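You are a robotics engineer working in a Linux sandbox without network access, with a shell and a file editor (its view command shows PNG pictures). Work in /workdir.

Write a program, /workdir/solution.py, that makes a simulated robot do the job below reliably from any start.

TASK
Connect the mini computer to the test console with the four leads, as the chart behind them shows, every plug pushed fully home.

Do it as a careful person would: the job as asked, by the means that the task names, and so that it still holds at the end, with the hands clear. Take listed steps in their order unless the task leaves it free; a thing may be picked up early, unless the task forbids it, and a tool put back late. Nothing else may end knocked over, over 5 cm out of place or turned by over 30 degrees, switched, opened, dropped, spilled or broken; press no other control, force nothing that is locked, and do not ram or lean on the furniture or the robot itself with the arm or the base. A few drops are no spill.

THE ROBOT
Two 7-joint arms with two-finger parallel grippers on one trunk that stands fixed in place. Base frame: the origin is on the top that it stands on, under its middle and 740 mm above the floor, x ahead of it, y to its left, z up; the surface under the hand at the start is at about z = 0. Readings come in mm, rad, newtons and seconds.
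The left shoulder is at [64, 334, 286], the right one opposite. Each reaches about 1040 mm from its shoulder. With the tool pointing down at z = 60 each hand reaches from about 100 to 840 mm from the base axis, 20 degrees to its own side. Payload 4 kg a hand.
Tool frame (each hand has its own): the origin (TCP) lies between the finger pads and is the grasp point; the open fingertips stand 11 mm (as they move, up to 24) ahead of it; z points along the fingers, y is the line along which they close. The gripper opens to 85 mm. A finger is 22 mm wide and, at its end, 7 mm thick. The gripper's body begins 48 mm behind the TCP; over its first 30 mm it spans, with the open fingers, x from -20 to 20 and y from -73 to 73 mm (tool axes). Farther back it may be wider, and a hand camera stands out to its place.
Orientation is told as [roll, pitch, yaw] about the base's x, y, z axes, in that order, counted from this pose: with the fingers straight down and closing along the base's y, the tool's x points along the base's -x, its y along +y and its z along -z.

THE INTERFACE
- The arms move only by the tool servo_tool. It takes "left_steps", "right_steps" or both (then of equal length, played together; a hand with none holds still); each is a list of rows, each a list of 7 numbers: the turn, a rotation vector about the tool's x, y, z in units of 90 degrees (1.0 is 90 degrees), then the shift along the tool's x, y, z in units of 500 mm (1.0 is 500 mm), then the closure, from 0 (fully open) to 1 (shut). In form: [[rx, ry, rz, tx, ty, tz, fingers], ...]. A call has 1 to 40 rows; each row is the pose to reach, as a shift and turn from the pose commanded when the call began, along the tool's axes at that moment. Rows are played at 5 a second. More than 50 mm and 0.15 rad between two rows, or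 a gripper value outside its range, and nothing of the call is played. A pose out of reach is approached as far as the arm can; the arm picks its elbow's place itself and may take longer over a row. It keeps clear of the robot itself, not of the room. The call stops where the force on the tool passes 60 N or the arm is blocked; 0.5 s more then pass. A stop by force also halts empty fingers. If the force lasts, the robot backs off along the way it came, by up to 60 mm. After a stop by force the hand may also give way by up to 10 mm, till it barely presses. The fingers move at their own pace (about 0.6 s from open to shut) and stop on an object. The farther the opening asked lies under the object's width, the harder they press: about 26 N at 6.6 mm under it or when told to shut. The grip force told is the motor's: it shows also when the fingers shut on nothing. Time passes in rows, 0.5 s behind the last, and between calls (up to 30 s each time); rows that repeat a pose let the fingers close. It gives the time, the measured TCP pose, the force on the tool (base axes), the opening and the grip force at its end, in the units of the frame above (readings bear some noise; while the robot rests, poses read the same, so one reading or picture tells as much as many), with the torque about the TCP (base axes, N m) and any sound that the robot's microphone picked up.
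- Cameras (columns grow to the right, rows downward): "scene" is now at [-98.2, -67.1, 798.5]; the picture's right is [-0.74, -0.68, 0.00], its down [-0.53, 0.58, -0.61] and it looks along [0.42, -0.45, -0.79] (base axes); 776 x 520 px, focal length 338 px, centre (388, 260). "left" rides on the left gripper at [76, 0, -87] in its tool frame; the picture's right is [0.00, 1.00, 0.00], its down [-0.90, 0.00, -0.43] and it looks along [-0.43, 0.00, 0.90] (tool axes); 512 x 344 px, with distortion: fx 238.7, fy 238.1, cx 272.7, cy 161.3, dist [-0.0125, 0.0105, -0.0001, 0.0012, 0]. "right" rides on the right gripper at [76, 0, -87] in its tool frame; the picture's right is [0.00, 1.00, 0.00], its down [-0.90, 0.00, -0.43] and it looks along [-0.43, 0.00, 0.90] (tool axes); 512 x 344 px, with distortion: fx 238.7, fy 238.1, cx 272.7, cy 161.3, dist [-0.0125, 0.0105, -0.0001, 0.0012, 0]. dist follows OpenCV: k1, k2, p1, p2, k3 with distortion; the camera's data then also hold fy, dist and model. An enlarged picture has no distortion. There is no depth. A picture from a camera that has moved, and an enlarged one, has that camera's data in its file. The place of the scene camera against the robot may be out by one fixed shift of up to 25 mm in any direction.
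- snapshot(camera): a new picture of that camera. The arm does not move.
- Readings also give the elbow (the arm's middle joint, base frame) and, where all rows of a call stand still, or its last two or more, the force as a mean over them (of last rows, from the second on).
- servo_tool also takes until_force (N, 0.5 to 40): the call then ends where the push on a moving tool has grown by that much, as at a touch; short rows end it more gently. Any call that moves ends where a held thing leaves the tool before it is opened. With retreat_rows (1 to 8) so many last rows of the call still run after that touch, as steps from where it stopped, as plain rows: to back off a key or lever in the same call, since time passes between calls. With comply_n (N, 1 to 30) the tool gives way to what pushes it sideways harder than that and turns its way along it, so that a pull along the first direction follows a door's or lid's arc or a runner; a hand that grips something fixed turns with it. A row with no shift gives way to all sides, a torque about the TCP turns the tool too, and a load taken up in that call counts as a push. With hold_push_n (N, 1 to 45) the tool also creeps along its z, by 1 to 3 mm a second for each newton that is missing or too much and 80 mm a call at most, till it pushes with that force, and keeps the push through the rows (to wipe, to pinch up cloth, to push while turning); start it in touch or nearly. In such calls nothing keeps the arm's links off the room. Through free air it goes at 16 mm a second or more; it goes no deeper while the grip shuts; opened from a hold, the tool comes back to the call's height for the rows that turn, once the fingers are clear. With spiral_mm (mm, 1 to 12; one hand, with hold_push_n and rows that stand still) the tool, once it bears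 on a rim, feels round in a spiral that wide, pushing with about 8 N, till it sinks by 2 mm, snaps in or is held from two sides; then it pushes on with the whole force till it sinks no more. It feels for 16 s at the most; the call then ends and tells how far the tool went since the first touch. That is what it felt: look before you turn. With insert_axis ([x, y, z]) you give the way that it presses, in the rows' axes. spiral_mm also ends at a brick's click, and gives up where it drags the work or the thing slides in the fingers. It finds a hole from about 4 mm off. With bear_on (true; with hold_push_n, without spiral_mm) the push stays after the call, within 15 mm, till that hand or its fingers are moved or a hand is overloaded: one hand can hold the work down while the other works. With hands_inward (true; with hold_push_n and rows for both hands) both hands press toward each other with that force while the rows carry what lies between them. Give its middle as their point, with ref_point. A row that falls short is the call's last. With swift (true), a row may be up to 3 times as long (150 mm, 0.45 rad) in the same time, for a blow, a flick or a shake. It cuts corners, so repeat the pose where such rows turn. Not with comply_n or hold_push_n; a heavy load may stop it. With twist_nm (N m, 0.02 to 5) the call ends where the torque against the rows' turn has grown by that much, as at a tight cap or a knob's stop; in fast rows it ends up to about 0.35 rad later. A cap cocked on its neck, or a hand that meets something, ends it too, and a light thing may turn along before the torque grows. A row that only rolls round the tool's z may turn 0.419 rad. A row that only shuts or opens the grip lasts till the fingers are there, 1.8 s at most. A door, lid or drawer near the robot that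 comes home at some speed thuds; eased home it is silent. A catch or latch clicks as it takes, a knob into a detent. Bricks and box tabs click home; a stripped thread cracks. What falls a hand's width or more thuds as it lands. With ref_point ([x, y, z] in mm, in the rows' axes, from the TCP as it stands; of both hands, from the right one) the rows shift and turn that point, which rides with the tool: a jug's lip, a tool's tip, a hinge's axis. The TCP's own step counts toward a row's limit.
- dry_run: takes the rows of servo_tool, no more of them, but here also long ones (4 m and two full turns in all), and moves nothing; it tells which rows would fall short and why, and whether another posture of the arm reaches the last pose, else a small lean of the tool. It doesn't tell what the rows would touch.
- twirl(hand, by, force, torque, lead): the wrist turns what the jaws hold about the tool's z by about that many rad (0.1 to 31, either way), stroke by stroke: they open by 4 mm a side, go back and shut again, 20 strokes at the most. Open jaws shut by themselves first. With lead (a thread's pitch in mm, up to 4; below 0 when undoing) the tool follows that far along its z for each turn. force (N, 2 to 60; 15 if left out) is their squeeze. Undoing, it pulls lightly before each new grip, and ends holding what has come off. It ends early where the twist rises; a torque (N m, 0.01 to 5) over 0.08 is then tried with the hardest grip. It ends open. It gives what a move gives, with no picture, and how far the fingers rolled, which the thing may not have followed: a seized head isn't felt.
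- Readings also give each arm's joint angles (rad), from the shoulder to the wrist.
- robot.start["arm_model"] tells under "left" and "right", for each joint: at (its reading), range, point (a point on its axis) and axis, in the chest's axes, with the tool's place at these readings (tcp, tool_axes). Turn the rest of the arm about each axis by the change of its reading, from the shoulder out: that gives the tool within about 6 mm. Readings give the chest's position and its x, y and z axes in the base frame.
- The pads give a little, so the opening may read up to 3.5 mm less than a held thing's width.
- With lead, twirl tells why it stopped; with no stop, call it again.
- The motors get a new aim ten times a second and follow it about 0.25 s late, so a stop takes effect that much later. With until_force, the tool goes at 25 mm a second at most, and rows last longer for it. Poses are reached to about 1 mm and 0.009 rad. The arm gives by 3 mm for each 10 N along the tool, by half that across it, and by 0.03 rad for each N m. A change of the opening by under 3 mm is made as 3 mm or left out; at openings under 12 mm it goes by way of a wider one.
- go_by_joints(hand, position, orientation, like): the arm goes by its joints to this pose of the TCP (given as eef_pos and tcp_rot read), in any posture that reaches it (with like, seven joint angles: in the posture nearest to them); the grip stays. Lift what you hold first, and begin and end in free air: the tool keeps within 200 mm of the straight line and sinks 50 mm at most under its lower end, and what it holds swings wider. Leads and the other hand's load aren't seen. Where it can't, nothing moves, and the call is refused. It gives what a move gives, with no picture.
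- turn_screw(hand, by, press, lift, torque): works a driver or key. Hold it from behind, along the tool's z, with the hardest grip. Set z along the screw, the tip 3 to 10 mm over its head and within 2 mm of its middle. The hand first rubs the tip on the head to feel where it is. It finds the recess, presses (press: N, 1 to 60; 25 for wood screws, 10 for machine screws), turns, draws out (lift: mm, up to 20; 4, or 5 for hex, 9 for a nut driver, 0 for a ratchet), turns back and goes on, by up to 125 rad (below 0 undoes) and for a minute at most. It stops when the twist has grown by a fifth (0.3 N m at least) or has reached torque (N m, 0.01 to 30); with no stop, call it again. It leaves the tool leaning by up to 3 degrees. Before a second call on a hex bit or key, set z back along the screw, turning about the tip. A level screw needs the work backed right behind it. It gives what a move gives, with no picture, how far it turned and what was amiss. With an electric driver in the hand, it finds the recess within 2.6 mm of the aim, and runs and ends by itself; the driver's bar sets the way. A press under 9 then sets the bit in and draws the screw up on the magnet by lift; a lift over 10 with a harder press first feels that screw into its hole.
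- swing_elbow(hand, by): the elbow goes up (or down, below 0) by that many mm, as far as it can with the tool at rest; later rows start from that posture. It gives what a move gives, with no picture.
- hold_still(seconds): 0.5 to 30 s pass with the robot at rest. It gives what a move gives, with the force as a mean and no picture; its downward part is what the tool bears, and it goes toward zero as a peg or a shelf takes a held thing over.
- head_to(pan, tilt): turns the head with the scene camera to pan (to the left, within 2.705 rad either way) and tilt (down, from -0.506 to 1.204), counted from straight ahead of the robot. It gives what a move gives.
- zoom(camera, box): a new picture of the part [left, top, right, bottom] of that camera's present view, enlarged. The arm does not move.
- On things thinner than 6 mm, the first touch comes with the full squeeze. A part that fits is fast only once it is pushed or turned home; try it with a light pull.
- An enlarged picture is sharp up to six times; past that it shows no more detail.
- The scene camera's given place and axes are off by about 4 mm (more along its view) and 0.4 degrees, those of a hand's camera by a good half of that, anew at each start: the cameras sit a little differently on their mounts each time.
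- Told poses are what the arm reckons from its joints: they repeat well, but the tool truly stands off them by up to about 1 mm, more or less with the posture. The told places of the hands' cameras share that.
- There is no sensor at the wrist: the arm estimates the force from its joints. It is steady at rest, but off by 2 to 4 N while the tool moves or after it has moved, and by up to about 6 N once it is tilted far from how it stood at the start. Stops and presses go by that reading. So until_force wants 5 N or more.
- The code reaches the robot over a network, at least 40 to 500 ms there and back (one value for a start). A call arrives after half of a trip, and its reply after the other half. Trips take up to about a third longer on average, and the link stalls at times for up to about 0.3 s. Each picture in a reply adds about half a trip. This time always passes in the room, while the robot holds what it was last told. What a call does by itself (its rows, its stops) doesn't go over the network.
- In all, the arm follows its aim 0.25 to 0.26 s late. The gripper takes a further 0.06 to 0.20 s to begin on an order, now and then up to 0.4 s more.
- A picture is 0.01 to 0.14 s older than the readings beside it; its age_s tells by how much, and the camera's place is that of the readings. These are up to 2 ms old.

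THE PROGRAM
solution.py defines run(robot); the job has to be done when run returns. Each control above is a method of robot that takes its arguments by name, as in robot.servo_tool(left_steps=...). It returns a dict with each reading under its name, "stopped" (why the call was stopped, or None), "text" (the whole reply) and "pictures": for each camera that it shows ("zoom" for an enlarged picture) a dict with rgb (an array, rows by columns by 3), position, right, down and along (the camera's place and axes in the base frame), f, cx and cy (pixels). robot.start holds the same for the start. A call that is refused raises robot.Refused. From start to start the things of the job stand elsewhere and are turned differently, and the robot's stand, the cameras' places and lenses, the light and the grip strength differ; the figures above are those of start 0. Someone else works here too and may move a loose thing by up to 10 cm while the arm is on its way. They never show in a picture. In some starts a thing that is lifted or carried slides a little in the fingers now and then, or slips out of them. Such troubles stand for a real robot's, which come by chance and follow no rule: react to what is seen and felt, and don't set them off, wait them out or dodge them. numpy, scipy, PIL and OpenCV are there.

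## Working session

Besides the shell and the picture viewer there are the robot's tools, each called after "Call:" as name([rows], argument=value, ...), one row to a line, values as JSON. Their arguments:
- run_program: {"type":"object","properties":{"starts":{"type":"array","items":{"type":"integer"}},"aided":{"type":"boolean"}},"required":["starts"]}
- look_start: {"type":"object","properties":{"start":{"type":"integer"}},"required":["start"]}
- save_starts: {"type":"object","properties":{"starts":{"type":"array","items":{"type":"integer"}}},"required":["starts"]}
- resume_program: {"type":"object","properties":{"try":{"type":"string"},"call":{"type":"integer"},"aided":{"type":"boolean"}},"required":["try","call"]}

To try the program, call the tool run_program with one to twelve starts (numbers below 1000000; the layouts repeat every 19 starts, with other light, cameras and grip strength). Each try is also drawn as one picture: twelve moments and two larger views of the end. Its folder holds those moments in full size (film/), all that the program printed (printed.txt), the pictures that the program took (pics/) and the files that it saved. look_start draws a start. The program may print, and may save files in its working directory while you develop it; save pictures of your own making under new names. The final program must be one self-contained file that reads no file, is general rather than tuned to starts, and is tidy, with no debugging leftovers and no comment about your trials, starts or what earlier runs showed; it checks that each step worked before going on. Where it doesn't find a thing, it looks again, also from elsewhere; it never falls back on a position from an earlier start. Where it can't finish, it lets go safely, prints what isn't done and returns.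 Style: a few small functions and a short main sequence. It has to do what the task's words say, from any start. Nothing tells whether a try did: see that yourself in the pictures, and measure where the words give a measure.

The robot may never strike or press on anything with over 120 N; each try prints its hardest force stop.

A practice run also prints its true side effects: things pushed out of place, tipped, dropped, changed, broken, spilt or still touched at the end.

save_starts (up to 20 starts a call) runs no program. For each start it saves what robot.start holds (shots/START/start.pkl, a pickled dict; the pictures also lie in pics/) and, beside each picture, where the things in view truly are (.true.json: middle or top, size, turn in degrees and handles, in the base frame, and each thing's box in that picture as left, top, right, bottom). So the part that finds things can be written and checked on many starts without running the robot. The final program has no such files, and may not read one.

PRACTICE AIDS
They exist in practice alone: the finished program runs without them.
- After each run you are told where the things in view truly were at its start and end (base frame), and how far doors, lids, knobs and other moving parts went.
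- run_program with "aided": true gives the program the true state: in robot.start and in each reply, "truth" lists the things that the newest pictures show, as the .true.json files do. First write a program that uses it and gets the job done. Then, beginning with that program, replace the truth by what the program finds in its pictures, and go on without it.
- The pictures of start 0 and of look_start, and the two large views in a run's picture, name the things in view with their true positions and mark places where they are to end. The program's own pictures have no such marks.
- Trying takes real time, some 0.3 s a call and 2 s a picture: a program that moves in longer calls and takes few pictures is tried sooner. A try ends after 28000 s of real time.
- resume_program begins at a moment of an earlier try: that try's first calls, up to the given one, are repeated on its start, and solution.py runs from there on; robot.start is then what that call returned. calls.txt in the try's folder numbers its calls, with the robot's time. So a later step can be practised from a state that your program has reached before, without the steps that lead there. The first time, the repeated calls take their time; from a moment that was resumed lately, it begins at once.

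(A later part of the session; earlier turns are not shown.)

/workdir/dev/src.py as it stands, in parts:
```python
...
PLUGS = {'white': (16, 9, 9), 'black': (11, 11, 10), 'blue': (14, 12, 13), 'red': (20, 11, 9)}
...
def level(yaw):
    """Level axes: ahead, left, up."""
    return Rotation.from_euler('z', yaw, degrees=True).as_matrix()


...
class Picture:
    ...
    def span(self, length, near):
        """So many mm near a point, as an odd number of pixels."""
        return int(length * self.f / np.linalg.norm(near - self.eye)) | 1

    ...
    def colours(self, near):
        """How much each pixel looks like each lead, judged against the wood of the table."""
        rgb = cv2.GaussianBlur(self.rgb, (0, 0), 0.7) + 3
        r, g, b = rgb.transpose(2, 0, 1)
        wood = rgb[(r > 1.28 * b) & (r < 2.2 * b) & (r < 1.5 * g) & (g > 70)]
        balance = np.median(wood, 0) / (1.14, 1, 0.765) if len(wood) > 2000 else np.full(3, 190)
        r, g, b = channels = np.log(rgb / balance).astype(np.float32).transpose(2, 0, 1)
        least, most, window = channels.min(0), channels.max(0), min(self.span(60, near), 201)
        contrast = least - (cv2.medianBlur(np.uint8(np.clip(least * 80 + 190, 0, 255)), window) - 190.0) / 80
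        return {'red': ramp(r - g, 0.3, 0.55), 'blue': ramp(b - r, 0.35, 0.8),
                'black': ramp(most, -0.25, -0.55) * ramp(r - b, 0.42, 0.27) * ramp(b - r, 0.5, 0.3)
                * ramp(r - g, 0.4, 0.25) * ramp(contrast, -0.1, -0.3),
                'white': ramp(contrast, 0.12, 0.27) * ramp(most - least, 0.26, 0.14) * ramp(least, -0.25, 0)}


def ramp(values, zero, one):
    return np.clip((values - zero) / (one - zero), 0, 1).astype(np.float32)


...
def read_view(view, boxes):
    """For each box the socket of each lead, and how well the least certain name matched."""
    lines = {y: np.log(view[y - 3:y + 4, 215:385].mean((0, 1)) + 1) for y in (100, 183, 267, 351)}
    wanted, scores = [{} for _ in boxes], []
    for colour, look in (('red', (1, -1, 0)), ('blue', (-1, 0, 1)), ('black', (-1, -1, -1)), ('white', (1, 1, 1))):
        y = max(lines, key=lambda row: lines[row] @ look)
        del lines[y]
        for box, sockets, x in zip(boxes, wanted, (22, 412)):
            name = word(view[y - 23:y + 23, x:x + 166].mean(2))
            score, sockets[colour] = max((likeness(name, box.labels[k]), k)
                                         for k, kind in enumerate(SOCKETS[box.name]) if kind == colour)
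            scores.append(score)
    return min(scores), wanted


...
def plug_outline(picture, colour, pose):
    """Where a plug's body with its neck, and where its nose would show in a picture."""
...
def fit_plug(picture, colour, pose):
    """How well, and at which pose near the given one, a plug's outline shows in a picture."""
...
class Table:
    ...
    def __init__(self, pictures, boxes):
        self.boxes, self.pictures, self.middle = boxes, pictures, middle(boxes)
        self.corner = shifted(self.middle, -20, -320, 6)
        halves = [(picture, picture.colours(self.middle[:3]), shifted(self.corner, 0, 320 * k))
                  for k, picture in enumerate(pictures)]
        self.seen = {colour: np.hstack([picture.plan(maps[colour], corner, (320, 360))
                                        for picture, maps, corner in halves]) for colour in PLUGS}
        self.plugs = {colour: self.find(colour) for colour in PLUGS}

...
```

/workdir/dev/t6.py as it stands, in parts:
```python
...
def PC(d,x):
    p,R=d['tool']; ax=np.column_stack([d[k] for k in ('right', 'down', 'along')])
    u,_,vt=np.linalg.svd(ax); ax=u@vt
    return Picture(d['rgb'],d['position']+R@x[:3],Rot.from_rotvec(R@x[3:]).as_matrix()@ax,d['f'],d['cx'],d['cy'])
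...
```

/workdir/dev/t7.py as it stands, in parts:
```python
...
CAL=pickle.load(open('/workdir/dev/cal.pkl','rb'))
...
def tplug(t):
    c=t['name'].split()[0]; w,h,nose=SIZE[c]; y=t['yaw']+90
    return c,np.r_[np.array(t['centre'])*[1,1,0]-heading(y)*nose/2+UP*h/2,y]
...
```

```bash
                       Rotation.from_rotvec(axes @ self.mount[3:]).as_matrix() @ sight,
                       shot['f'], shot['cx'], shot['cy'])


# ---------------------------------------------------------------- getting ready

def overlook(hand, place):
    """Takes the open hand to where its camera sees both boxes and the table in front of them."""
    hand.travel((at(place, 235, 0, 342), tool(place[3], 6)))
    hand.jaws(OPEN)


def spot_boxes(hand, boxes, around):
    """Looks for both faces from above a pose; True if it found them."""
    overlook(hand, around)
    pictures = [(hand.look(at(around, 0, right, 30), 400), shifted(around, 0, right)) for right in (-106, 106)]
    rows = [(picture, row) for picture, near in pictures for row in vent_rows(picture, near)]
    fits = [[fit_face(picture, row, box.pattern) for picture, row in rows] for box in boxes]
    pairs = [pair for pair in product(*fits) if np.linalg.norm(pair[0][1][:2] - pair[1][1][:2]) > 180]
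    best = max(pairs, key=lambda pair: pair[0][0] + pair[1][0], default=[(0, None)])
    if min(score for score, _ in best) < 0.45:
        return False
    for box, (_, pose) in zip(boxes, best):
        box.pose = pose
    hand.boxes = boxes
    return True


def find_boxes(hand, boxes):
    """Searches the arm's side of the table, from the middle of its reach outwards."""
    ahead = np.r_[SHOULDER[:2], 0, 45]
    lookouts = [shifted(ahead, out, right, 0, turn) for turn in (0, -40, 40) for out in (-200, -80)
                for right in (320, 400, 240)]
    for around in ([middle(boxes)] if hand.boxes else []) + lookouts:
        if spot_boxes(hand, boxes, around) and spot_boxes(hand, boxes, middle(boxes)):
            return
    raise Trouble('the computer and the console were not found')


def inspect(hand, box, turn=0, lean=35, roll=0, distance=240):
    """A close picture of a box's face, in which the box has been measured anew."""
    hand.view(at(box.pose, up=30), tool(box.pose[3] + turn, lean, roll), distance)
    picture = hand.look(at(box.pose, up=30), 240)
    if not box.follow(picture):
        raise Trouble(f'the {box.name} is not where it was')
    return picture


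def calibrate(hand, box):
    """Finds how the camera sits on its mount: the shift and turn with which all views of a box agree."""
    rows, sides = [], []
    for view in ((0, 12, 0, 270), (-35, 30, 0, 230), (0, 35, -25, 230), (35, 30, 0, 230), (0, 45, 0, 170)):
        eye = inspect(hand, box, *view).eye
        axes = hand.pose()[1]
        rows.append(4 * np.hstack([axes, np.cross(axes.T, at(box.pose, up=20) - eye).T, -np.eye(3)]))
        sides.append(-4 * box.pose[:3])
    likely = np.diag([1 / 2] * 3 + [1 / np.radians(0.25)] * 3 + [0, 0, 1 / 1.5])
    hand.mount += np.linalg.lstsq(np.vstack(rows + [likely]), np.hstack(sides + [np.zeros(9)]), rcond=None)[0][:6]


def push_back(hand, box):
    """Eases a box back against the rail behind it, which then bears the push of the plugs."""
    for lean, right in product((24, 16, 10, 4), (0, 20)):
        axes = tool(box.pose[3], lean)
        place = at(box.pose, 22, right, 24) - FINGER * axes[:, 2]
        if hand.fits((place, axes), 0, 8, 4):
            hand.travel((place + 70 * UP, axes))
            hand.jaws(0)
            hand.move((place, axes), 15, until_force=12)
            ahead = level(box.pose[3])[:, 0]
            hand.shift(60 * ahead, 3, until_force=14)
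            hand.shift(-25 * ahead, 10)
            hand.shift(80 * UP)
            return


def read_chart(hand, boxes):
    """Learns from the chart behind the boxes which socket each lead belongs in."""
    place = middle(boxes)
    for out, right, width in ((110, 0, 600), (160, 0, 720), (110, 60, 720), (110, -60, 720), (200, 0, 1000)):
        hand.travel((at(place, out, right, 330), tool(place[3], 68)))
        picture = hand.look(at(place, -240, 0, 260), width)
        for view in chart_views(picture):
            certainty, wanted = read_view(view, boxes)
            if certainty > 0.55:
                for box, sockets in zip(boxes, wanted):
                    box.wanted = sockets
                return
    raise Trouble('the chart could not be read')


def prepare(hand, boxes):
    find_boxes(hand, boxes)
    calibrate(hand, boxes[1])
    for box in boxes:
        inspect(hand, box)
        box.learn(inspect(hand, box))
    read_chart(hand, boxes)
    for box in boxes:
        inspect(hand, box)
        push_back(hand, box)
        hand.jaws(OPEN)
    find_boxes(hand, boxes)


def survey(hand, boxes):
    """Looks over the boxes and the leads."""
    overlook(hand, middle(boxes))
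    if not all(box.follow(hand.look(at(box.pose, up=30), 300)) for box in boxes):
        find_boxes(hand, boxes)
    return Table([hand.look(at(middle(boxes), 150, right), 480) for right in (-130, 130)], boxes)


# ---------------------------------------------------------------- handling the plugs

def leans_for(hand, colour, box):
    """The leans at which the hand can push this plug home."""
    grips = [Grip(colour, lean) for lean in LEANS]
    return [grip.lean for grip in grips if hand.fits(grip.at(box.seat(colour), -0.5), grip.width + 8, 1.5)
            and hand.fits(grip.at(box.seat(colour), PLUGS[colour][2] + 10), grip.width, 1.5, 3)]


def choose_grip(hand, table, colour, pose, leans, by_cable=False):
    """A grip that reaches the plug, clear of the boxes and (given a table) of the other leads."""
    for side, lean in product((0, 3, -3), leans):
        grip = Grip(colour, lean, by_cable, side)
        if hand.fits(grip.at(pose), grip.width + 12, 4, 6) and (not table or grip.has_room(table, pose)):
            return grip
    return None


def take(hand, grip, pose):
    """Picks a plug up. The fingertips feel for the table, which tells how high it sits in them."""
    hand.travel(grip.at(pose, up=65))
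    hand.jaws(grip.width + 12)
    score, pose = fit_plug(hand.look(pose[:3], 110), grip.colour, pose)
    if score < 0.45 or not hand.fits(grip.at(pose), hand.opening, 1):
        raise Trouble('the plug is not where it was')
    hand.move(grip.at(pose, up=14), 15, 1.5, until_force=12)
    hand.move(grip.at(pose, up=12), 5, 0.5)
    hand.play([grip.at(pose, up=-3.5)], 3, until_force=12)
    above = hand.pose()[0][2] - grip.at(pose, up=-1)[0][2]
    if above > 2.5:
        raise Trouble('the fingers came down on something')
    hand.move(grip.at(pose, up=above + 0.5), 5, 0.3)
    if abs(hand.jaws(0) - grip.width) > 2.2:
        raise Trouble('the fingers did not close on the plug')
    grip.offset[1:] = 0, hand.pose()[0][2] - pose[2] - above
    hand.holding = grip
    hand.move(grip.at(pose, up=55), 12)


def check_hold(hand):
    if abs(hand.state['right_opening'] - hand.holding.width) > 2.2:
        hand.holding = None
        raise Trouble('the plug slipped out of the fingers')


def free_place(hand, table, grip, pose, leans):
    """The nearest bare place to lay the held plug, from which it can be taken at one of these leans."""
    places = []
    for out, right, turn in product(range(90, 251, 20), range(-140, 141, 20), (0, -30, 30, -60, 60)):
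        place = np.r_[at(table.middle, out, right, PLUGS[grip.colour][1] / 2), pose[3] + turn]
        if hand.fits(grip.at(place), grip.width + 12, 8, 4):
            crowd = table.covered(grip.colour, place, np.arange(-28, 45, 3), np.arange(-27, 28, 3))
            places.append((np.linalg.norm(place[:2] - pose[:2]) + abs(turn) + 2 * crowd, place))
    places = [place for _, place in sorted(places, key=lambda place: place[0])]
    for place in places:
        sprung = (shifted(place, turn=-20), shifted(place, turn=20), shifted(place, -15))
        if all(choose_grip(hand, None, grip.colour, near, leans) for near in sprung):
            return place
    return places[0]


def lay_down(hand, place):
    grip = hand.holding
    hand.travel(grip.at(place, up=50), 20)
    hand.play([grip.at(place, up=0.5)], 5, until_force=10)
    hand.jaws(grip.width + 10)
    hand.holding = None
    hand.shift(70 * UP, 15)


def rake(hand, colour, pose, box):
    """Draws a plug that lies too near a face for the gripper away from it, with shut fingertips."""
    out, right, _ = local(box.pose, at(pose, 19))
    start, end = max(14, out - 30), max(out + 8, 68 if box.name == 'console' else 50)
    for aside, roll, lean in product((0, -12, 12, -24, 24), (0, 22), (26, 14, 4, 34)):
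        axes = tool(box.pose[3], lean, roll)
        height = 1.5 + 11 * abs(axes[2, 0]) + 7 * abs(axes[2, 1]) - box.pose[2]
        first, last = (at(box.pose, y, right + aside, height) - FINGER * axes[:, 2] for y in (start, end))
        above = first - 90 * axes[:, 2]
        if all(hand.fits((place, axes), 0, 2, 3) for place in (above, (above + first) / 2, first, last)):
            hand.travel((above, axes))
            hand.jaws(0)
            hand.move((first - 14 * axes[:, 2], axes), 12, 0.7, until_force=12)
            hand.play([(first, axes)], 3, until_force=8)
            hand.shift(last - first, 5, until_force=15)
            hand.shift((first - last) * 3 / (end - start) + 6 * UP, 5)
            hand.shift(-80 * axes[:, 2], 15)
            return
    raise Trouble('the plug cannot be reached')


def push_home(hand, grip, seat):
    """Pushes the held plug in from just in front of its socket; True once it has snapped home."""
    ahead, nose = level(seat[3])[:, 0], PLUGS[grip.colour][2]
    hand.move(grip.at(seat, nose + 4), 5, 0.2, until_force=10)
    pushed = 0
    for step in [10] + [3] * 9:
        hand.shift(step * ahead, 2)
        pushed += step
        depth = nose + (hand.pose()[0] - grip.at(seat)[0]) @ ahead
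        strain = pushed - 4 - depth
        home = 'snap' in str(hand.state.get('heard'))
        if home or hand.state['stopped'] or strain > (16 if depth > 2 else 4.5) or depth > nose + 5:
            break
    if home:
        hand.shift(2 * ahead, 2)
        hand.shift(-(strain + 1) * ahead, 4)
    else:
        hand.shift(-(pushed + 1) * ahead, 4)
    return home


def plug_in(hand, box):
    grip, nose = hand.holding, PLUGS[hand.holding.colour][2]
    hand.travel(grip.at(box.seat(grip.colour), nose + 16, 28), 20)
    check_hold(hand)
    if not box.follow(hand.look(at(box.pose, up=30), 230)):
        raise Trouble(f'the {box.name} is not where it was')
    seat = box.seat(grip.colour)
    hand.move(grip.at(seat, nose + 10), 8, 1, until_force=12)
    for right, up in ((0, 0), (0, 1.2), (0, -1.2), (1.2, 0), (-1.2, 0), (0, 2.4), (0, -2.4)):
        if push_home(hand, grip, shifted(seat, 0, right, up)):
            hand.jaws(grip.width + 8)
            hand.holding = None
            hand.shift(at(seat, 2, 0, 30) - seat[:3], 8)
            hand.shift(at(seat, 25, 0, 70) - seat[:3])
            box.home.add(grip.colour)
            return
        check_hold(hand)
    raise Trouble('the plug does not go in')


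def let_go(hand, table, box):
    """After a failed step: lays down whatever the hand holds and lifts the hand clear."""
    place, axes = hand.pose()
    if hand.holding:
        grip, yaw = hand.holding, np.degrees(np.arctan2(-axes[0, 1], axes[1, 1]))
        hand.shift(axes[:, 0] * (10, 10, 0), 5)
        hand.shift(max(0, 90 - place[2]) * UP, 12)
        lay_down(hand, free_place(hand, table, grip, np.r_[place, yaw], leans_for(hand, grip.colour, box)))
    else:
        hand.jaws(hand.state['right_opening'] + 8 if hand.opening == 0 else hand.opening)
        hand.shift(max(0, 130 - place[2]) * UP, 12)


def work_on(hand, table, colour, box):
    """Does the next thing for one end of a lead: plugs it in, or else moves it to a better place."""
    pose, leans = table.plug_for(colour, box), leans_for(hand, colour, box)
    if pose is None:
        raise Trouble('the plug was not found')
    if grip := choose_grip(hand, table, colour, pose, leans):
        take(hand, grip, pose)
        plug_in(hand, box)
    elif grip := (choose_grip(hand, table, colour, pose, LEANS)
                  or choose_grip(hand, table, colour, pose, LEANS, by_cable=True)
                  or choose_grip(hand, None, colour, pose, LEANS)):
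        take(hand, grip, pose)
        lay_down(hand, free_place(hand, table, grip, pose, leans))
    else:
        rake(hand, colour, pose, min(table.boxes, key=lambda near: near.distance(pose[None, :3])))


def next_end(hand, table, ends):
    """The first of the ends, or the one whose plug lies where that one would have to be raked."""
    pose = table.plug_for(*ends[0])
    if pose is not None and not choose_grip(hand, None, ends[0][0], pose, LEANS):
        for colour, box in ends[1:]:
            other = table.plug_for(colour, box)
            if other is not None and np.linalg.norm(other[:2] - pose[:2]) < 85 and local(table.middle, other[:3])[0] < 110:
                if choose_grip(hand, table, colour, other, leans_for(hand, colour, box)):
                    return colour, box
    return ends[0]


def open_ends(boxes):
    return [(colour, box) for colour in PLUGS for box in boxes[::-1] if colour not in box.home]


def connect(hand, boxes):
    tried = Counter()
    while True:
        table = survey(hand, boxes)
        ends = sorted((end for end in open_ends(boxes) if tried[end] < TRIES), key=lambda end: tried[end] // 4)
        if not ends:
            return
        colour, box = next_end(hand, table, ends)
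        tried[colour, box] += 1
        try:
            work_on(hand, table, colour, box)
        except Trouble as trouble:
            print(f'{colour} lead, {box.name}: {trouble}')
            let_go(hand, table, box)


def run(robot):
    hand, boxes = Hand(robot), [Box('computer'), Box('console')]
    try:
        prepare(hand, boxes)
        connect(hand, boxes)
    except (Trouble, robot.Refused) as trouble:
        print(f'Stopped: {trouble}')
    for colour, box in open_ends(boxes):
        print(f'Not done: the {colour} lead is not plugged into the {box.name}.')
    if not open_ends(boxes):
        print('All four leads are plugged in.')
EOF
cat > dev/dbg.py <<'EOF'


# ======== debug wrapper
import functools, pickle, time as _time
np.set_printoptions(precision=1, suppress=True, linewidth=200)
_U = np.array([1, -1, 0]) / np.sqrt(2); _V = np.array([1, 1, 0]) / np.sqrt(2)
def _w(p):
    p = np.asarray(p, float)
    return np.r_[p[:3] @ _U, p[:3] @ _V, p[2:]]
_LOG = []; _N = [0, 0.0]; _PICS = []
def _log(*a): _LOG.append(f'[{_N[0]} {_N[1]:.0f}s] ' + ' '.join(str(x) for x in a))
def _s(x):
    if isinstance(x, Box): return x.name
    if isinstance(x, Grip): return f'Grip({x.colour},{x.lean},{x.side},{"cable" if x.by_cable else "body"})'
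    if isinstance(x, np.ndarray) and x.shape == (4,): return str(_w(x))
    if isinstance(x, tuple): return '(' + ','.join(_s(y) for y in x) + ')'
    if isinstance(x, float): return f'{x:.2f}'
    if isinstance(x, (str, int, bool)): return str(x)
    return ''
def _trace(name, before=True, after=False, owner=None):
    f = getattr(owner, name) if owner else globals()[name]
    @functools.wraps(f)
    def g(*a, **k):
        if before: _log('>', name, *[_s(x) for x in a])
        try: r = f(*a, **k)
        except Trouble as e: _log('! TROUBLE', name, e); raise
        if after: _log('<', name, _s(r), *([] if before else [_s(x) for x in a]))
        return r
    setattr(owner, name, g) if owner else globals().__setitem__(name, g)
for _n in ('find_boxes', 'calibrate', 'push_back', 'read_chart', 'take', 'lay_down', 'rake', 'plug_in', 'let_go', 'work_on', 'push_home'): _trace(_n)
for _n in ('fit_face', 'fit_plug', 'read_view'): _trace(_n, False, True)
_survey = survey
def survey(hand, boxes):
    t = _survey(hand, boxes)
    _log('SURVEY', 'mount', hand.mount[:3], {c: [str(_w(p) - np.r_[_w(t.middle)[:2], 0, 0]) for p in v] for c, v in t.plugs.items()})
    return t
_look = Hand.look
def _look2(self, target, width):
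    p = _look(self, target, width)
    import inspect as _i
    q = object.__new__(Picture); q.__dict__ = dict(p.__dict__); q.rgb = p.rgb.astype(np.uint8); del q.grey
    _PICS.append(dict(n=_N[0], by=_i.stack()[1].function, pic=q.__dict__, target=target, tool=self.pose(), holding=self.holding and dict(self.holding.__dict__),
                      boxes=[dict(name=b.name, pose=b.pose.copy(), home=set(b.home), wanted=dict(b.wanted)) for b in self.boxes]))
    return p
Hand.look = _look2
class _Proxy:
    def __init__(s, r): s._r = r; s.start = r.start; s.Refused = r.Refused
    def __getattr__(s, n):
        def call(**k):
            r = getattr(s._r, n)(**k); _N[0] += 1
            if 'right_eef_pos' in r:
                _N[1] = r['time_s']; R = Rotation.from_euler('xyz', r['right_tcp_rot']).as_euler('yxz', degrees=True)
                extra = {a: b for a, b in r.items() if not a.startswith(('left', 'right_', 'chest', 'head')) and a not in ('text', 'truth', 'pictures', 'time_s') and b}
                _log('   .', len(k.get('right_steps', [])), _w(r['right_eef_pos']), R * (-1, 1, 1), 'F', _w(r['right_force']), 'op', r['right_opening'], r['right_gripper_force'], extra or '')
            return r
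        return call
_run = run
def run(robot):
    t0 = _time.process_time()
    try: _run(_Proxy(robot))
    finally:
        print('calls', _N[0], 'sim', _N[1], 'cpu', round(_time.process_time() - t0), 'blocked', sum('> push_home' in l for l in _LOG) - sum('> plug_in' in l for l in _LOG),
              'stagings', sum('> lay_down' in l for l in _LOG), 'rakes', sum('> rake' in l for l in _LOG))
        open('log.txt', 'w').write('\n'.join(_LOG) + '\n'); pickle.dump(_PICS, open('pics.pkl', 'wb'))
EOF
cat > dev/t11.py <<'EOF'
import sys; sys.path.insert(0,'/workdir/dev')
from t7 import Ds,CAL,tface,tplug,uvz,PC,d4,W
from src import *
import time
def P2(d,x):
    p,R=d['tool']; ax=np.column_stack([d[k] for k in ('right', 'down', 'along')])
    return Picture(d['rgb'],d['position']+R@x[:3],Rotation.from_rotvec(R@x[3:]).as_matrix()@ax,d['f'],d['cx'],d['cy'])
wrap=lambda a:(a+180)%360-180
res={};ims=[]
for s,D in Ds.items():
    T=D['wide']['truth']; boxes=[Box('computer'),Box('console')]; o=s
    for b,k,f in zip(boxes,(0,4),(0,1)):
        tr=tface(T,b.name); pf=P2(D['faces'][f],CAL[s]); rows=vent_rows(pf,shifted(tr,20,-40,0,7))
        o+=f' {d4(rows[0],tr)} {[round(fit_face(pf,rows[0],x.pattern)[0],2) for x in (Box("computer"),Box("console"))]}'
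        b.pose=tr; pic=P2(D['calib'][k],CAL[s]); b.follow(pic); b.learn(pic)
    v=list(chart_views(P2(D['chart'],CAL[s]))); r=[read_view(x,boxes) for x in v]
    nm=[word(v[0][267-23:267+23,x:x+166].mean(2)) for x in (22,412)]
    print(o,[round(x[0],2) for x in r],[list(w.values()) for w in r[0][1]],[[round(likeness(n,b.labels[k]),2) for k in ks] for n,b,ks in zip(nm,boxes,((2,3),(3,4)))])
    t0=time.time(); tb=Table([P2(d,CAL[s]) for d in D['table']],boxes); seen=tb.seen
    ims.append(np.dstack([seen['blue']+seen['white'],seen['black']*.7+seen['white'],seen['red']+seen['white']]))
    for c in PLUGS:
        tq=sorted([tplug(t)[1] for t in T if t['name']==c+' plug'],key=lambda q:uvz(q[:3])[0])
        if len(tb.plugs[c])!=2: print('MISSING',c); continue
        for q,t in zip(tb.plugs[c],tq): res.setdefault(c,[]).append(np.r_[uvz(q[:3]-t[:3])[:2],wrap(q[3]-t[3])])
    for t,d in D['close']:
        c,t=tplug(t); s2,q2=fit_plug(P2(d,CAL[s]),c,t+[3,-3,0,8]); e=level(t[3]).T@(q2[:3]-t[:3])
        res.setdefault((c,'close'),[]).append(np.r_[s2,e[:2],wrap(q2[3]-t[3])])
for k,v in res.items(): print(k,np.min(v,0),np.mean(v,0),np.max(v,0))
cv2.imwrite('/workdir/pics/a.png',cv2.resize(np.clip(np.vstack([np.hstack(ims[i:i+3]) for i in (0,3,6)])*255,0,255).astype(np.uint8),None,fx=.6,fy=.6,interpolation=cv2.INTER_AREA))
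EOF
time python3 dev/t11.py
```

```text
19 [-1.44  1.68  0.    2.5 ] [np.float64(0.82), np.float64(0.79)] [-0.77  5.66  0.   -0.5 ] [np.float64(0.73), np.float64(0.76)] [0.9, -0.35, 0.9] [[1, 4, 0, 3], [1, 2, 0, 3]] [[0.77, 0.97], [0.95, -0.08]]
21 [-0.37  1.69  0.    1.  ] [np.float64(0.78), np.float64(0.76)] [ 0.18  0.15  0.   -0.5 ] [np.float64(0.7), np.float64(0.74)] [0.61, 0.63, 0.53] [[1, 4, 0, 3], [1, 2, 0, 3]] [[0.72, 0.9], [0.89, -0.12]]
22 [-0.87  1.69  0.    1.  ] [np.float64(0.82), np.float64(0.79)] [ 0.19  1.65  0.   -0.5 ] [np.float64(0.73), np.float64(0.77)] [0.83, 0.89, 0.82] [[1, 4, 0, 3], [1, 2, 0, 3]] [[0.76, 0.95], [0.93, -0.07]]
23 [0.63 1.71 0.   1.  ] [np.float64(0.84), np.float64(0.81)] [ 2.68  0.13  0.   -0.5 ] [np.float64(0.73), np.float64(0.77)] [0.91, -0.08, 0.91, 0.93] [[1, 4, 0, 3], [1, 2, 0, 3]] [[0.7, 0.98], [0.96, -0.1]]
24 [0.16 1.2  0.   1.  ] [np.float64(0.8), np.float64(0.77)] [-0.3   0.67  0.   -0.5 ] [np.float64(0.75), np.float64(0.78)] [0.7, 0.72, 0.71] [[1, 4, 0, 3], [1, 2, 0, 3]] [[0.77, 0.95], [0.84, -0.1]]
25 [-0.88  2.19  0.    1.  ] [np.float64(0.82), np.float64(0.79)] [ 0.19  2.15  0.   -0.5 ] [np.float64(0.74), np.float64(0.77)] [0.85, -0.24, 0.84, 0.83] [[1, 4, 0, 3], [1, 2, 0, 3]] [[0.77, 0.96], [0.91, -0.09]]
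27 [-1.9   3.17  0.    1.  ] [np.float64(0.83), np.float64(0.81)] [-0.13  3.17  0.   -0.5 ] [np.float64(0.72), np.float64(0.76)] [0.83, -0.26, 0.89, 0.91] [[1, 4, 0, 3], [1, 2, 0, 3]] [[0.72, 0.94], [0.94, -0.09]]
28 [-1.39  2.68  0.    1.  ] [np.float64(0.84), np.float64(0.81)] [-0.22  1.67  0.   -0.5 ] [np.float64(0.74), np.float64(0.77)] [0.82, -0.36, 0.83, 0.88] [[1, 4, 0, 3], [1, 2, 0, 3]] [[0.69, 0.97], [0.93, -0.08]]
29 [-0.86  1.19  0.    1.  ] [np.float64(0.81), np.float64(0.79)] [-0.31  1.65  0.   -0.5 ] [np.float64(0.73), np.float64(0.76)] [0.81, -0.29, 0.82, 0.84] [[1, 4, 0, 3], [1, 2, 0, 3]] [[0.72, 0.93], [0.81, -0.11]]
30 [-1.86  1.17  0.    1.  ] [np.float64(0.84), np.float64(0.81)] [-0.81  2.16  0.   -0.5 ] [np.float64(0.75), np.float64(0.78)] [0.86, 0.89, 0.9] [[1, 4, 0, 3], [1, 2, 0, 3]] [[0.76, 0.96], [0.9, -0.08]]
white [-1.88  1.43 -6.42] [-0.53  3.19 -0.1 ] [0.93 8.48 4.3 ]
black [  -1.49   -0.03 -178.49] [55.24 38.64 24.83] [170.95 148.39 179.01]
blue [-2.5  -0.74 -5.72] [-0.47  1.25 -0.09] [0.97 5.11 5.03]
red [-1.54 -0.54 -1.37] [-0.23  0.63  0.05] [1.37 3.91 2.09]
('black', 'close') [ 0.7  -1.76 -1.16 -0.76] [ 0.84 -0.31  0.04  0.27] [0.89 0.66 1.42 1.16]
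('red', 'close') [ 0.88 -2.19 -0.53 -0.48] [ 0.9  -0.81  0.16  0.07] [0.92 0.4  0.87 0.61]
('white', 'close') [ 0.48  0.03 -1.16 -1.12] [ 0.83  1.7  -0.07 -0.02] [0.95 3.38 1.39 0.94]
('blue', 'close') [ 0.78 -2.01 -1.07 -0.62] [ 0.84 -0.89  0.04 -0.04] [ 0.89 -0.24  1.42  0.65]
real	0m43.440s
user	0m42.151s
sys	0m2.015s
```

View /workdir/pics/a.png

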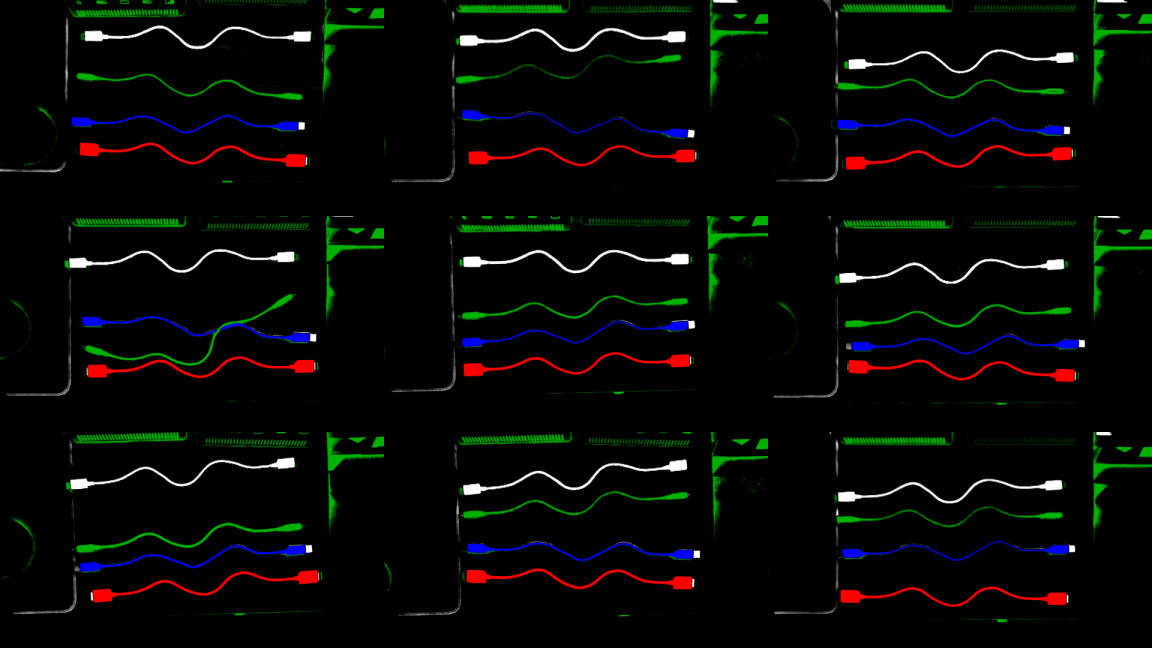

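```bash
cd /workdir; python3 - <<'EOF'
import re
s=open('dev/src.py').read()
old=s[s.index("        least, most, window = channels.min(0)"):s.index("def ramp(")]
new='''        least, most = channels.min(0), channels.max(0)
        coarse = np.uint8(np.clip(least[::4, ::4] * 80 + 190, 0, 255))
        around = cv2.resize(cv2.medianBlur(coarse, min(self.span(18, near), 101)), least.shape[::-1])
        contrast = least - (around - 190.0) / 80
        return {'wood': ramp(r - b, 0.2, 0.3), 'red': ramp(r - g, 0.3, 0.55), 'blue': ramp(b - r, 0.35, 0.8),
                'black': ramp(most, -0.25, -0.55) * ramp(r - b, 0.42, 0.27) * ramp(b - r, 0.5, 0.3)
                * ramp(r - g, 0.4, 0.25) * ramp(contrast, -0.1, -0.3),
                'white': ramp(contrast, 0.12, 0.27) * ramp(most - least, 0.26, 0.14) * ramp(least, -0.25, 0)}


'''
s=s.replace(old,new)
s=s.replace('''                                        for picture, maps, corner in halves]) for colour in PLUGS}
''','''                                        for picture, maps, corner in halves]) for colour in halves[0][1]}
        edge = np.flatnonzero(self.seen.pop('wood').mean(0) > 0.25).max(initial=0)
        for seen in self.seen.values():
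            seen[:, edge - 2:] = 0
''')
s=s.replace("and how well the least certain name matched","and how well the names matched")
s=s.replace("    return min(scores), wanted","    return np.mean(scores), wanted").replace("certainty > 0.55","certainty > 0.7")
open('dev/src.py','w').write(s)
EOF
cat > dev/t12.py <<'EOF'
import sys; sys.path.insert(0,'/workdir/dev')
from t7 import Ds,CAL,tface,tplug,uvz,PC,d4,W
from src import *
def P2(d,x):
    p,R=d['tool']; ax=np.column_stack([d[k] for k in ('right', 'down', 'along')])
    return Picture(d['rgb'],d['position']+R@x[:3],Rotation.from_rotvec(R@x[3:]).as_matrix()@ax,d['f'],d['cx'],d['cy'])
ims=[];E=[]
for s,D in Ds.items():
    for t,d in D['close']:
        c,t=tplug(t)
        if c!='white': continue
        pic=P2(d,CAL[s]); s2,q2=fit_plug(pic,c,t+[3,-3,0,8]); e=level(t[3]).T@(q2[:3]-t[:3]); E.append(np.r_[s2,e[:2]])
        m=plug_outline(pic,c,q2)[0]>.5; ed=m^cv2.erode(m.astype(np.uint8),np.ones((3,3))).astype(bool)
        a=pic.rgb.copy(); b=np.dstack([pic.colours(t[:3])[c]*255]*3); a[ed]=b[ed]=(255,0,0)
        ims.append(np.hstack([a[:344,180:332],b[:344,180:332]])[::-1,:,::-1])
print(np.round(E,2).T)
cv2.imwrite('/workdir/pics/a.png',cv2.resize(np.vstack([np.hstack(ims[i:i+7]) for i in (0,7)]).astype(np.uint8),None,fx=.7,fy=.7,interpolation=cv2.INTER_AREA))
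EOF
python3 dev/t12.py
```

```text
[[ 0.55  0.91  0.74  0.96  0.85  0.87  0.78  0.91  0.77  0.91  0.76  0.9   0.74  0.91  0.79  0.92  0.72  0.91  0.82  0.93]
 [ 2.77  0.98  1.03  1.87 -0.2   1.11  1.06  2.36  0.97  1.45  1.58  2.46  3.37  1.25  1.18  1.86  1.8   3.03  1.77  1.49]
 [ 0.55  1.34  0.74 -1.21 -0.05 -0.01 -0.44 -0.45 -0.51  0.31 -0.37 -0.61 -0.06 -0.82 -0.81  1.    0.22  0.02  0.66 -1.02]]
```

View /workdir/pics/a.png

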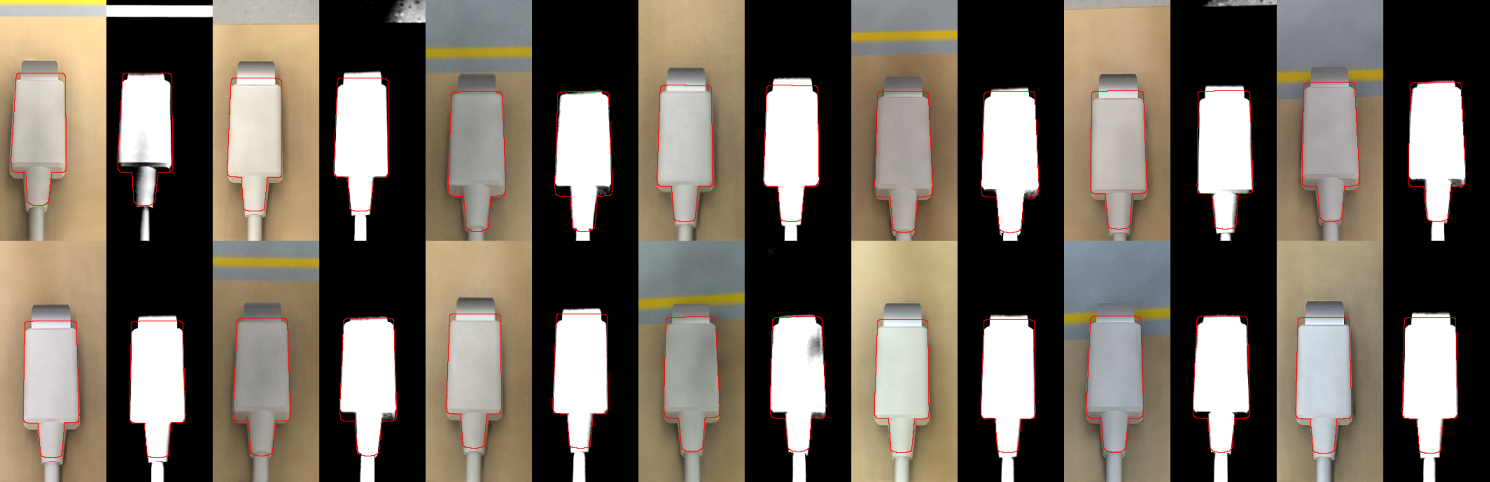

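```bash
cd /workdir; cat > dev/build.sh <<'EOF'
#!/bin/sh
cd /workdir; cat dev/src.py dev/dbg.py $1 > solution.py; python3 -c "import solution"
EOF
chmod +x dev/build.sh; dev/build.sh
```

```text
(no output)
```

Call:
run_program(starts=[41])

```text
start 41: the program ran to its end; ended at 694 s after 434 calls; force stops 0; side effects: none; picture: runs/009_start41/film.png
truly, at the start (base frame, mm): black power lead middle [343.0, -478.0, 3.0]; black plug middle [218.0, -353.0, 6.0], turned 44.0 degrees; black plug middle [462.0, -608.0, 6.0], turned -136.0 degrees; red video lead middle [270.0, -568.0, 3.0]; red plug middle [398.0, -690.0, 6.0], turned -132.0 degrees; white usb lead middle [387.0, -457.0, 3.0]; white plug middle [256.0, -339.0, 5.0], turned 47.0 degrees; white plug middle [513.0, -581.0, 5.0], turned -133.0 degrees; blue network lead middle [297.0, -523.0, 3.0]; blue plug middle [172.0, -396.0, 6.0], turned 43.0 degrees; blue plug middle [417.0, -655.0, 6.0], turned -137.0 degrees; teal staff t-shirt middle [385.0, -16.0, 56.0], its own corners (two of the hem, then the upper outer ends) [[304.0, -60.0, 6.0], [351.0, -39.0, 5.0], [359.0, -127.0, 19.0], [372.0, -99.0, 5.0]], the middle of its top edge [410.0, 13.0, 100.0], 10% lying open; white washing tub middle [385.0, -15.0, 40.0], turned -45.0 degrees; test console middle [563.0, -429.0, 56.0], turned -45.0 degrees; mini computer middle [413.0, -279.0, 30.0], turned -45.0 degrees
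truly, at the end (base frame, mm): black power lead middle [327.0, -414.0, 23.0]; black plug middle [312.0, -281.0, 36.0], turned -45.0 degrees; black plug middle [461.0, -431.0, 36.0], turned -45.0 degrees; red video lead middle [351.0, -440.0, 27.0]; red plug middle [336.0, -306.0, 36.0], turned -45.0 degrees; red plug middle [486.0, -456.0, 36.0], turned -45.0 degrees; white usb lead middle [401.0, -489.0, 21.0]; white plug middle [386.0, -355.0, 36.0], turned -45.0 degrees; white plug middle [535.0, -506.0, 36.0], turned -45.0 degrees; blue network lead middle [392.0, -498.0, 21.0]; blue plug middle [412.0, -379.0, 36.0], turned -45.0 degrees; blue plug middle [512.0, -480.0, 36.0], turned -45.0 degrees; teal staff t-shirt middle [385.0, -16.0, 56.0], its own corners (two of the hem, then the upper outer ends) [[304.0, -60.0, 6.0], [351.0, -39.0, 5.0], [359.0, -127.0, 19.0], [372.0, -99.0, 5.0]], the middle of its top edge [410.0, 13.0, 100.0], 10% lying open; white washing tub middle [385.0, -15.0, 40.0], turned -45.0 degrees; mini computer middle [414.0, -278.0, 30.0], turned -45.0 degrees; test console middle [563.0, -428.0, 56.0], turned -45.0 degrees
black lead, console: the hand did not reach its place
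red lead, computer: the hand did not reach its place
All four leads are plugged in.
calls 434 sim 692.6 cpu 43 blocked 0 stagings 2 rakes 0
```

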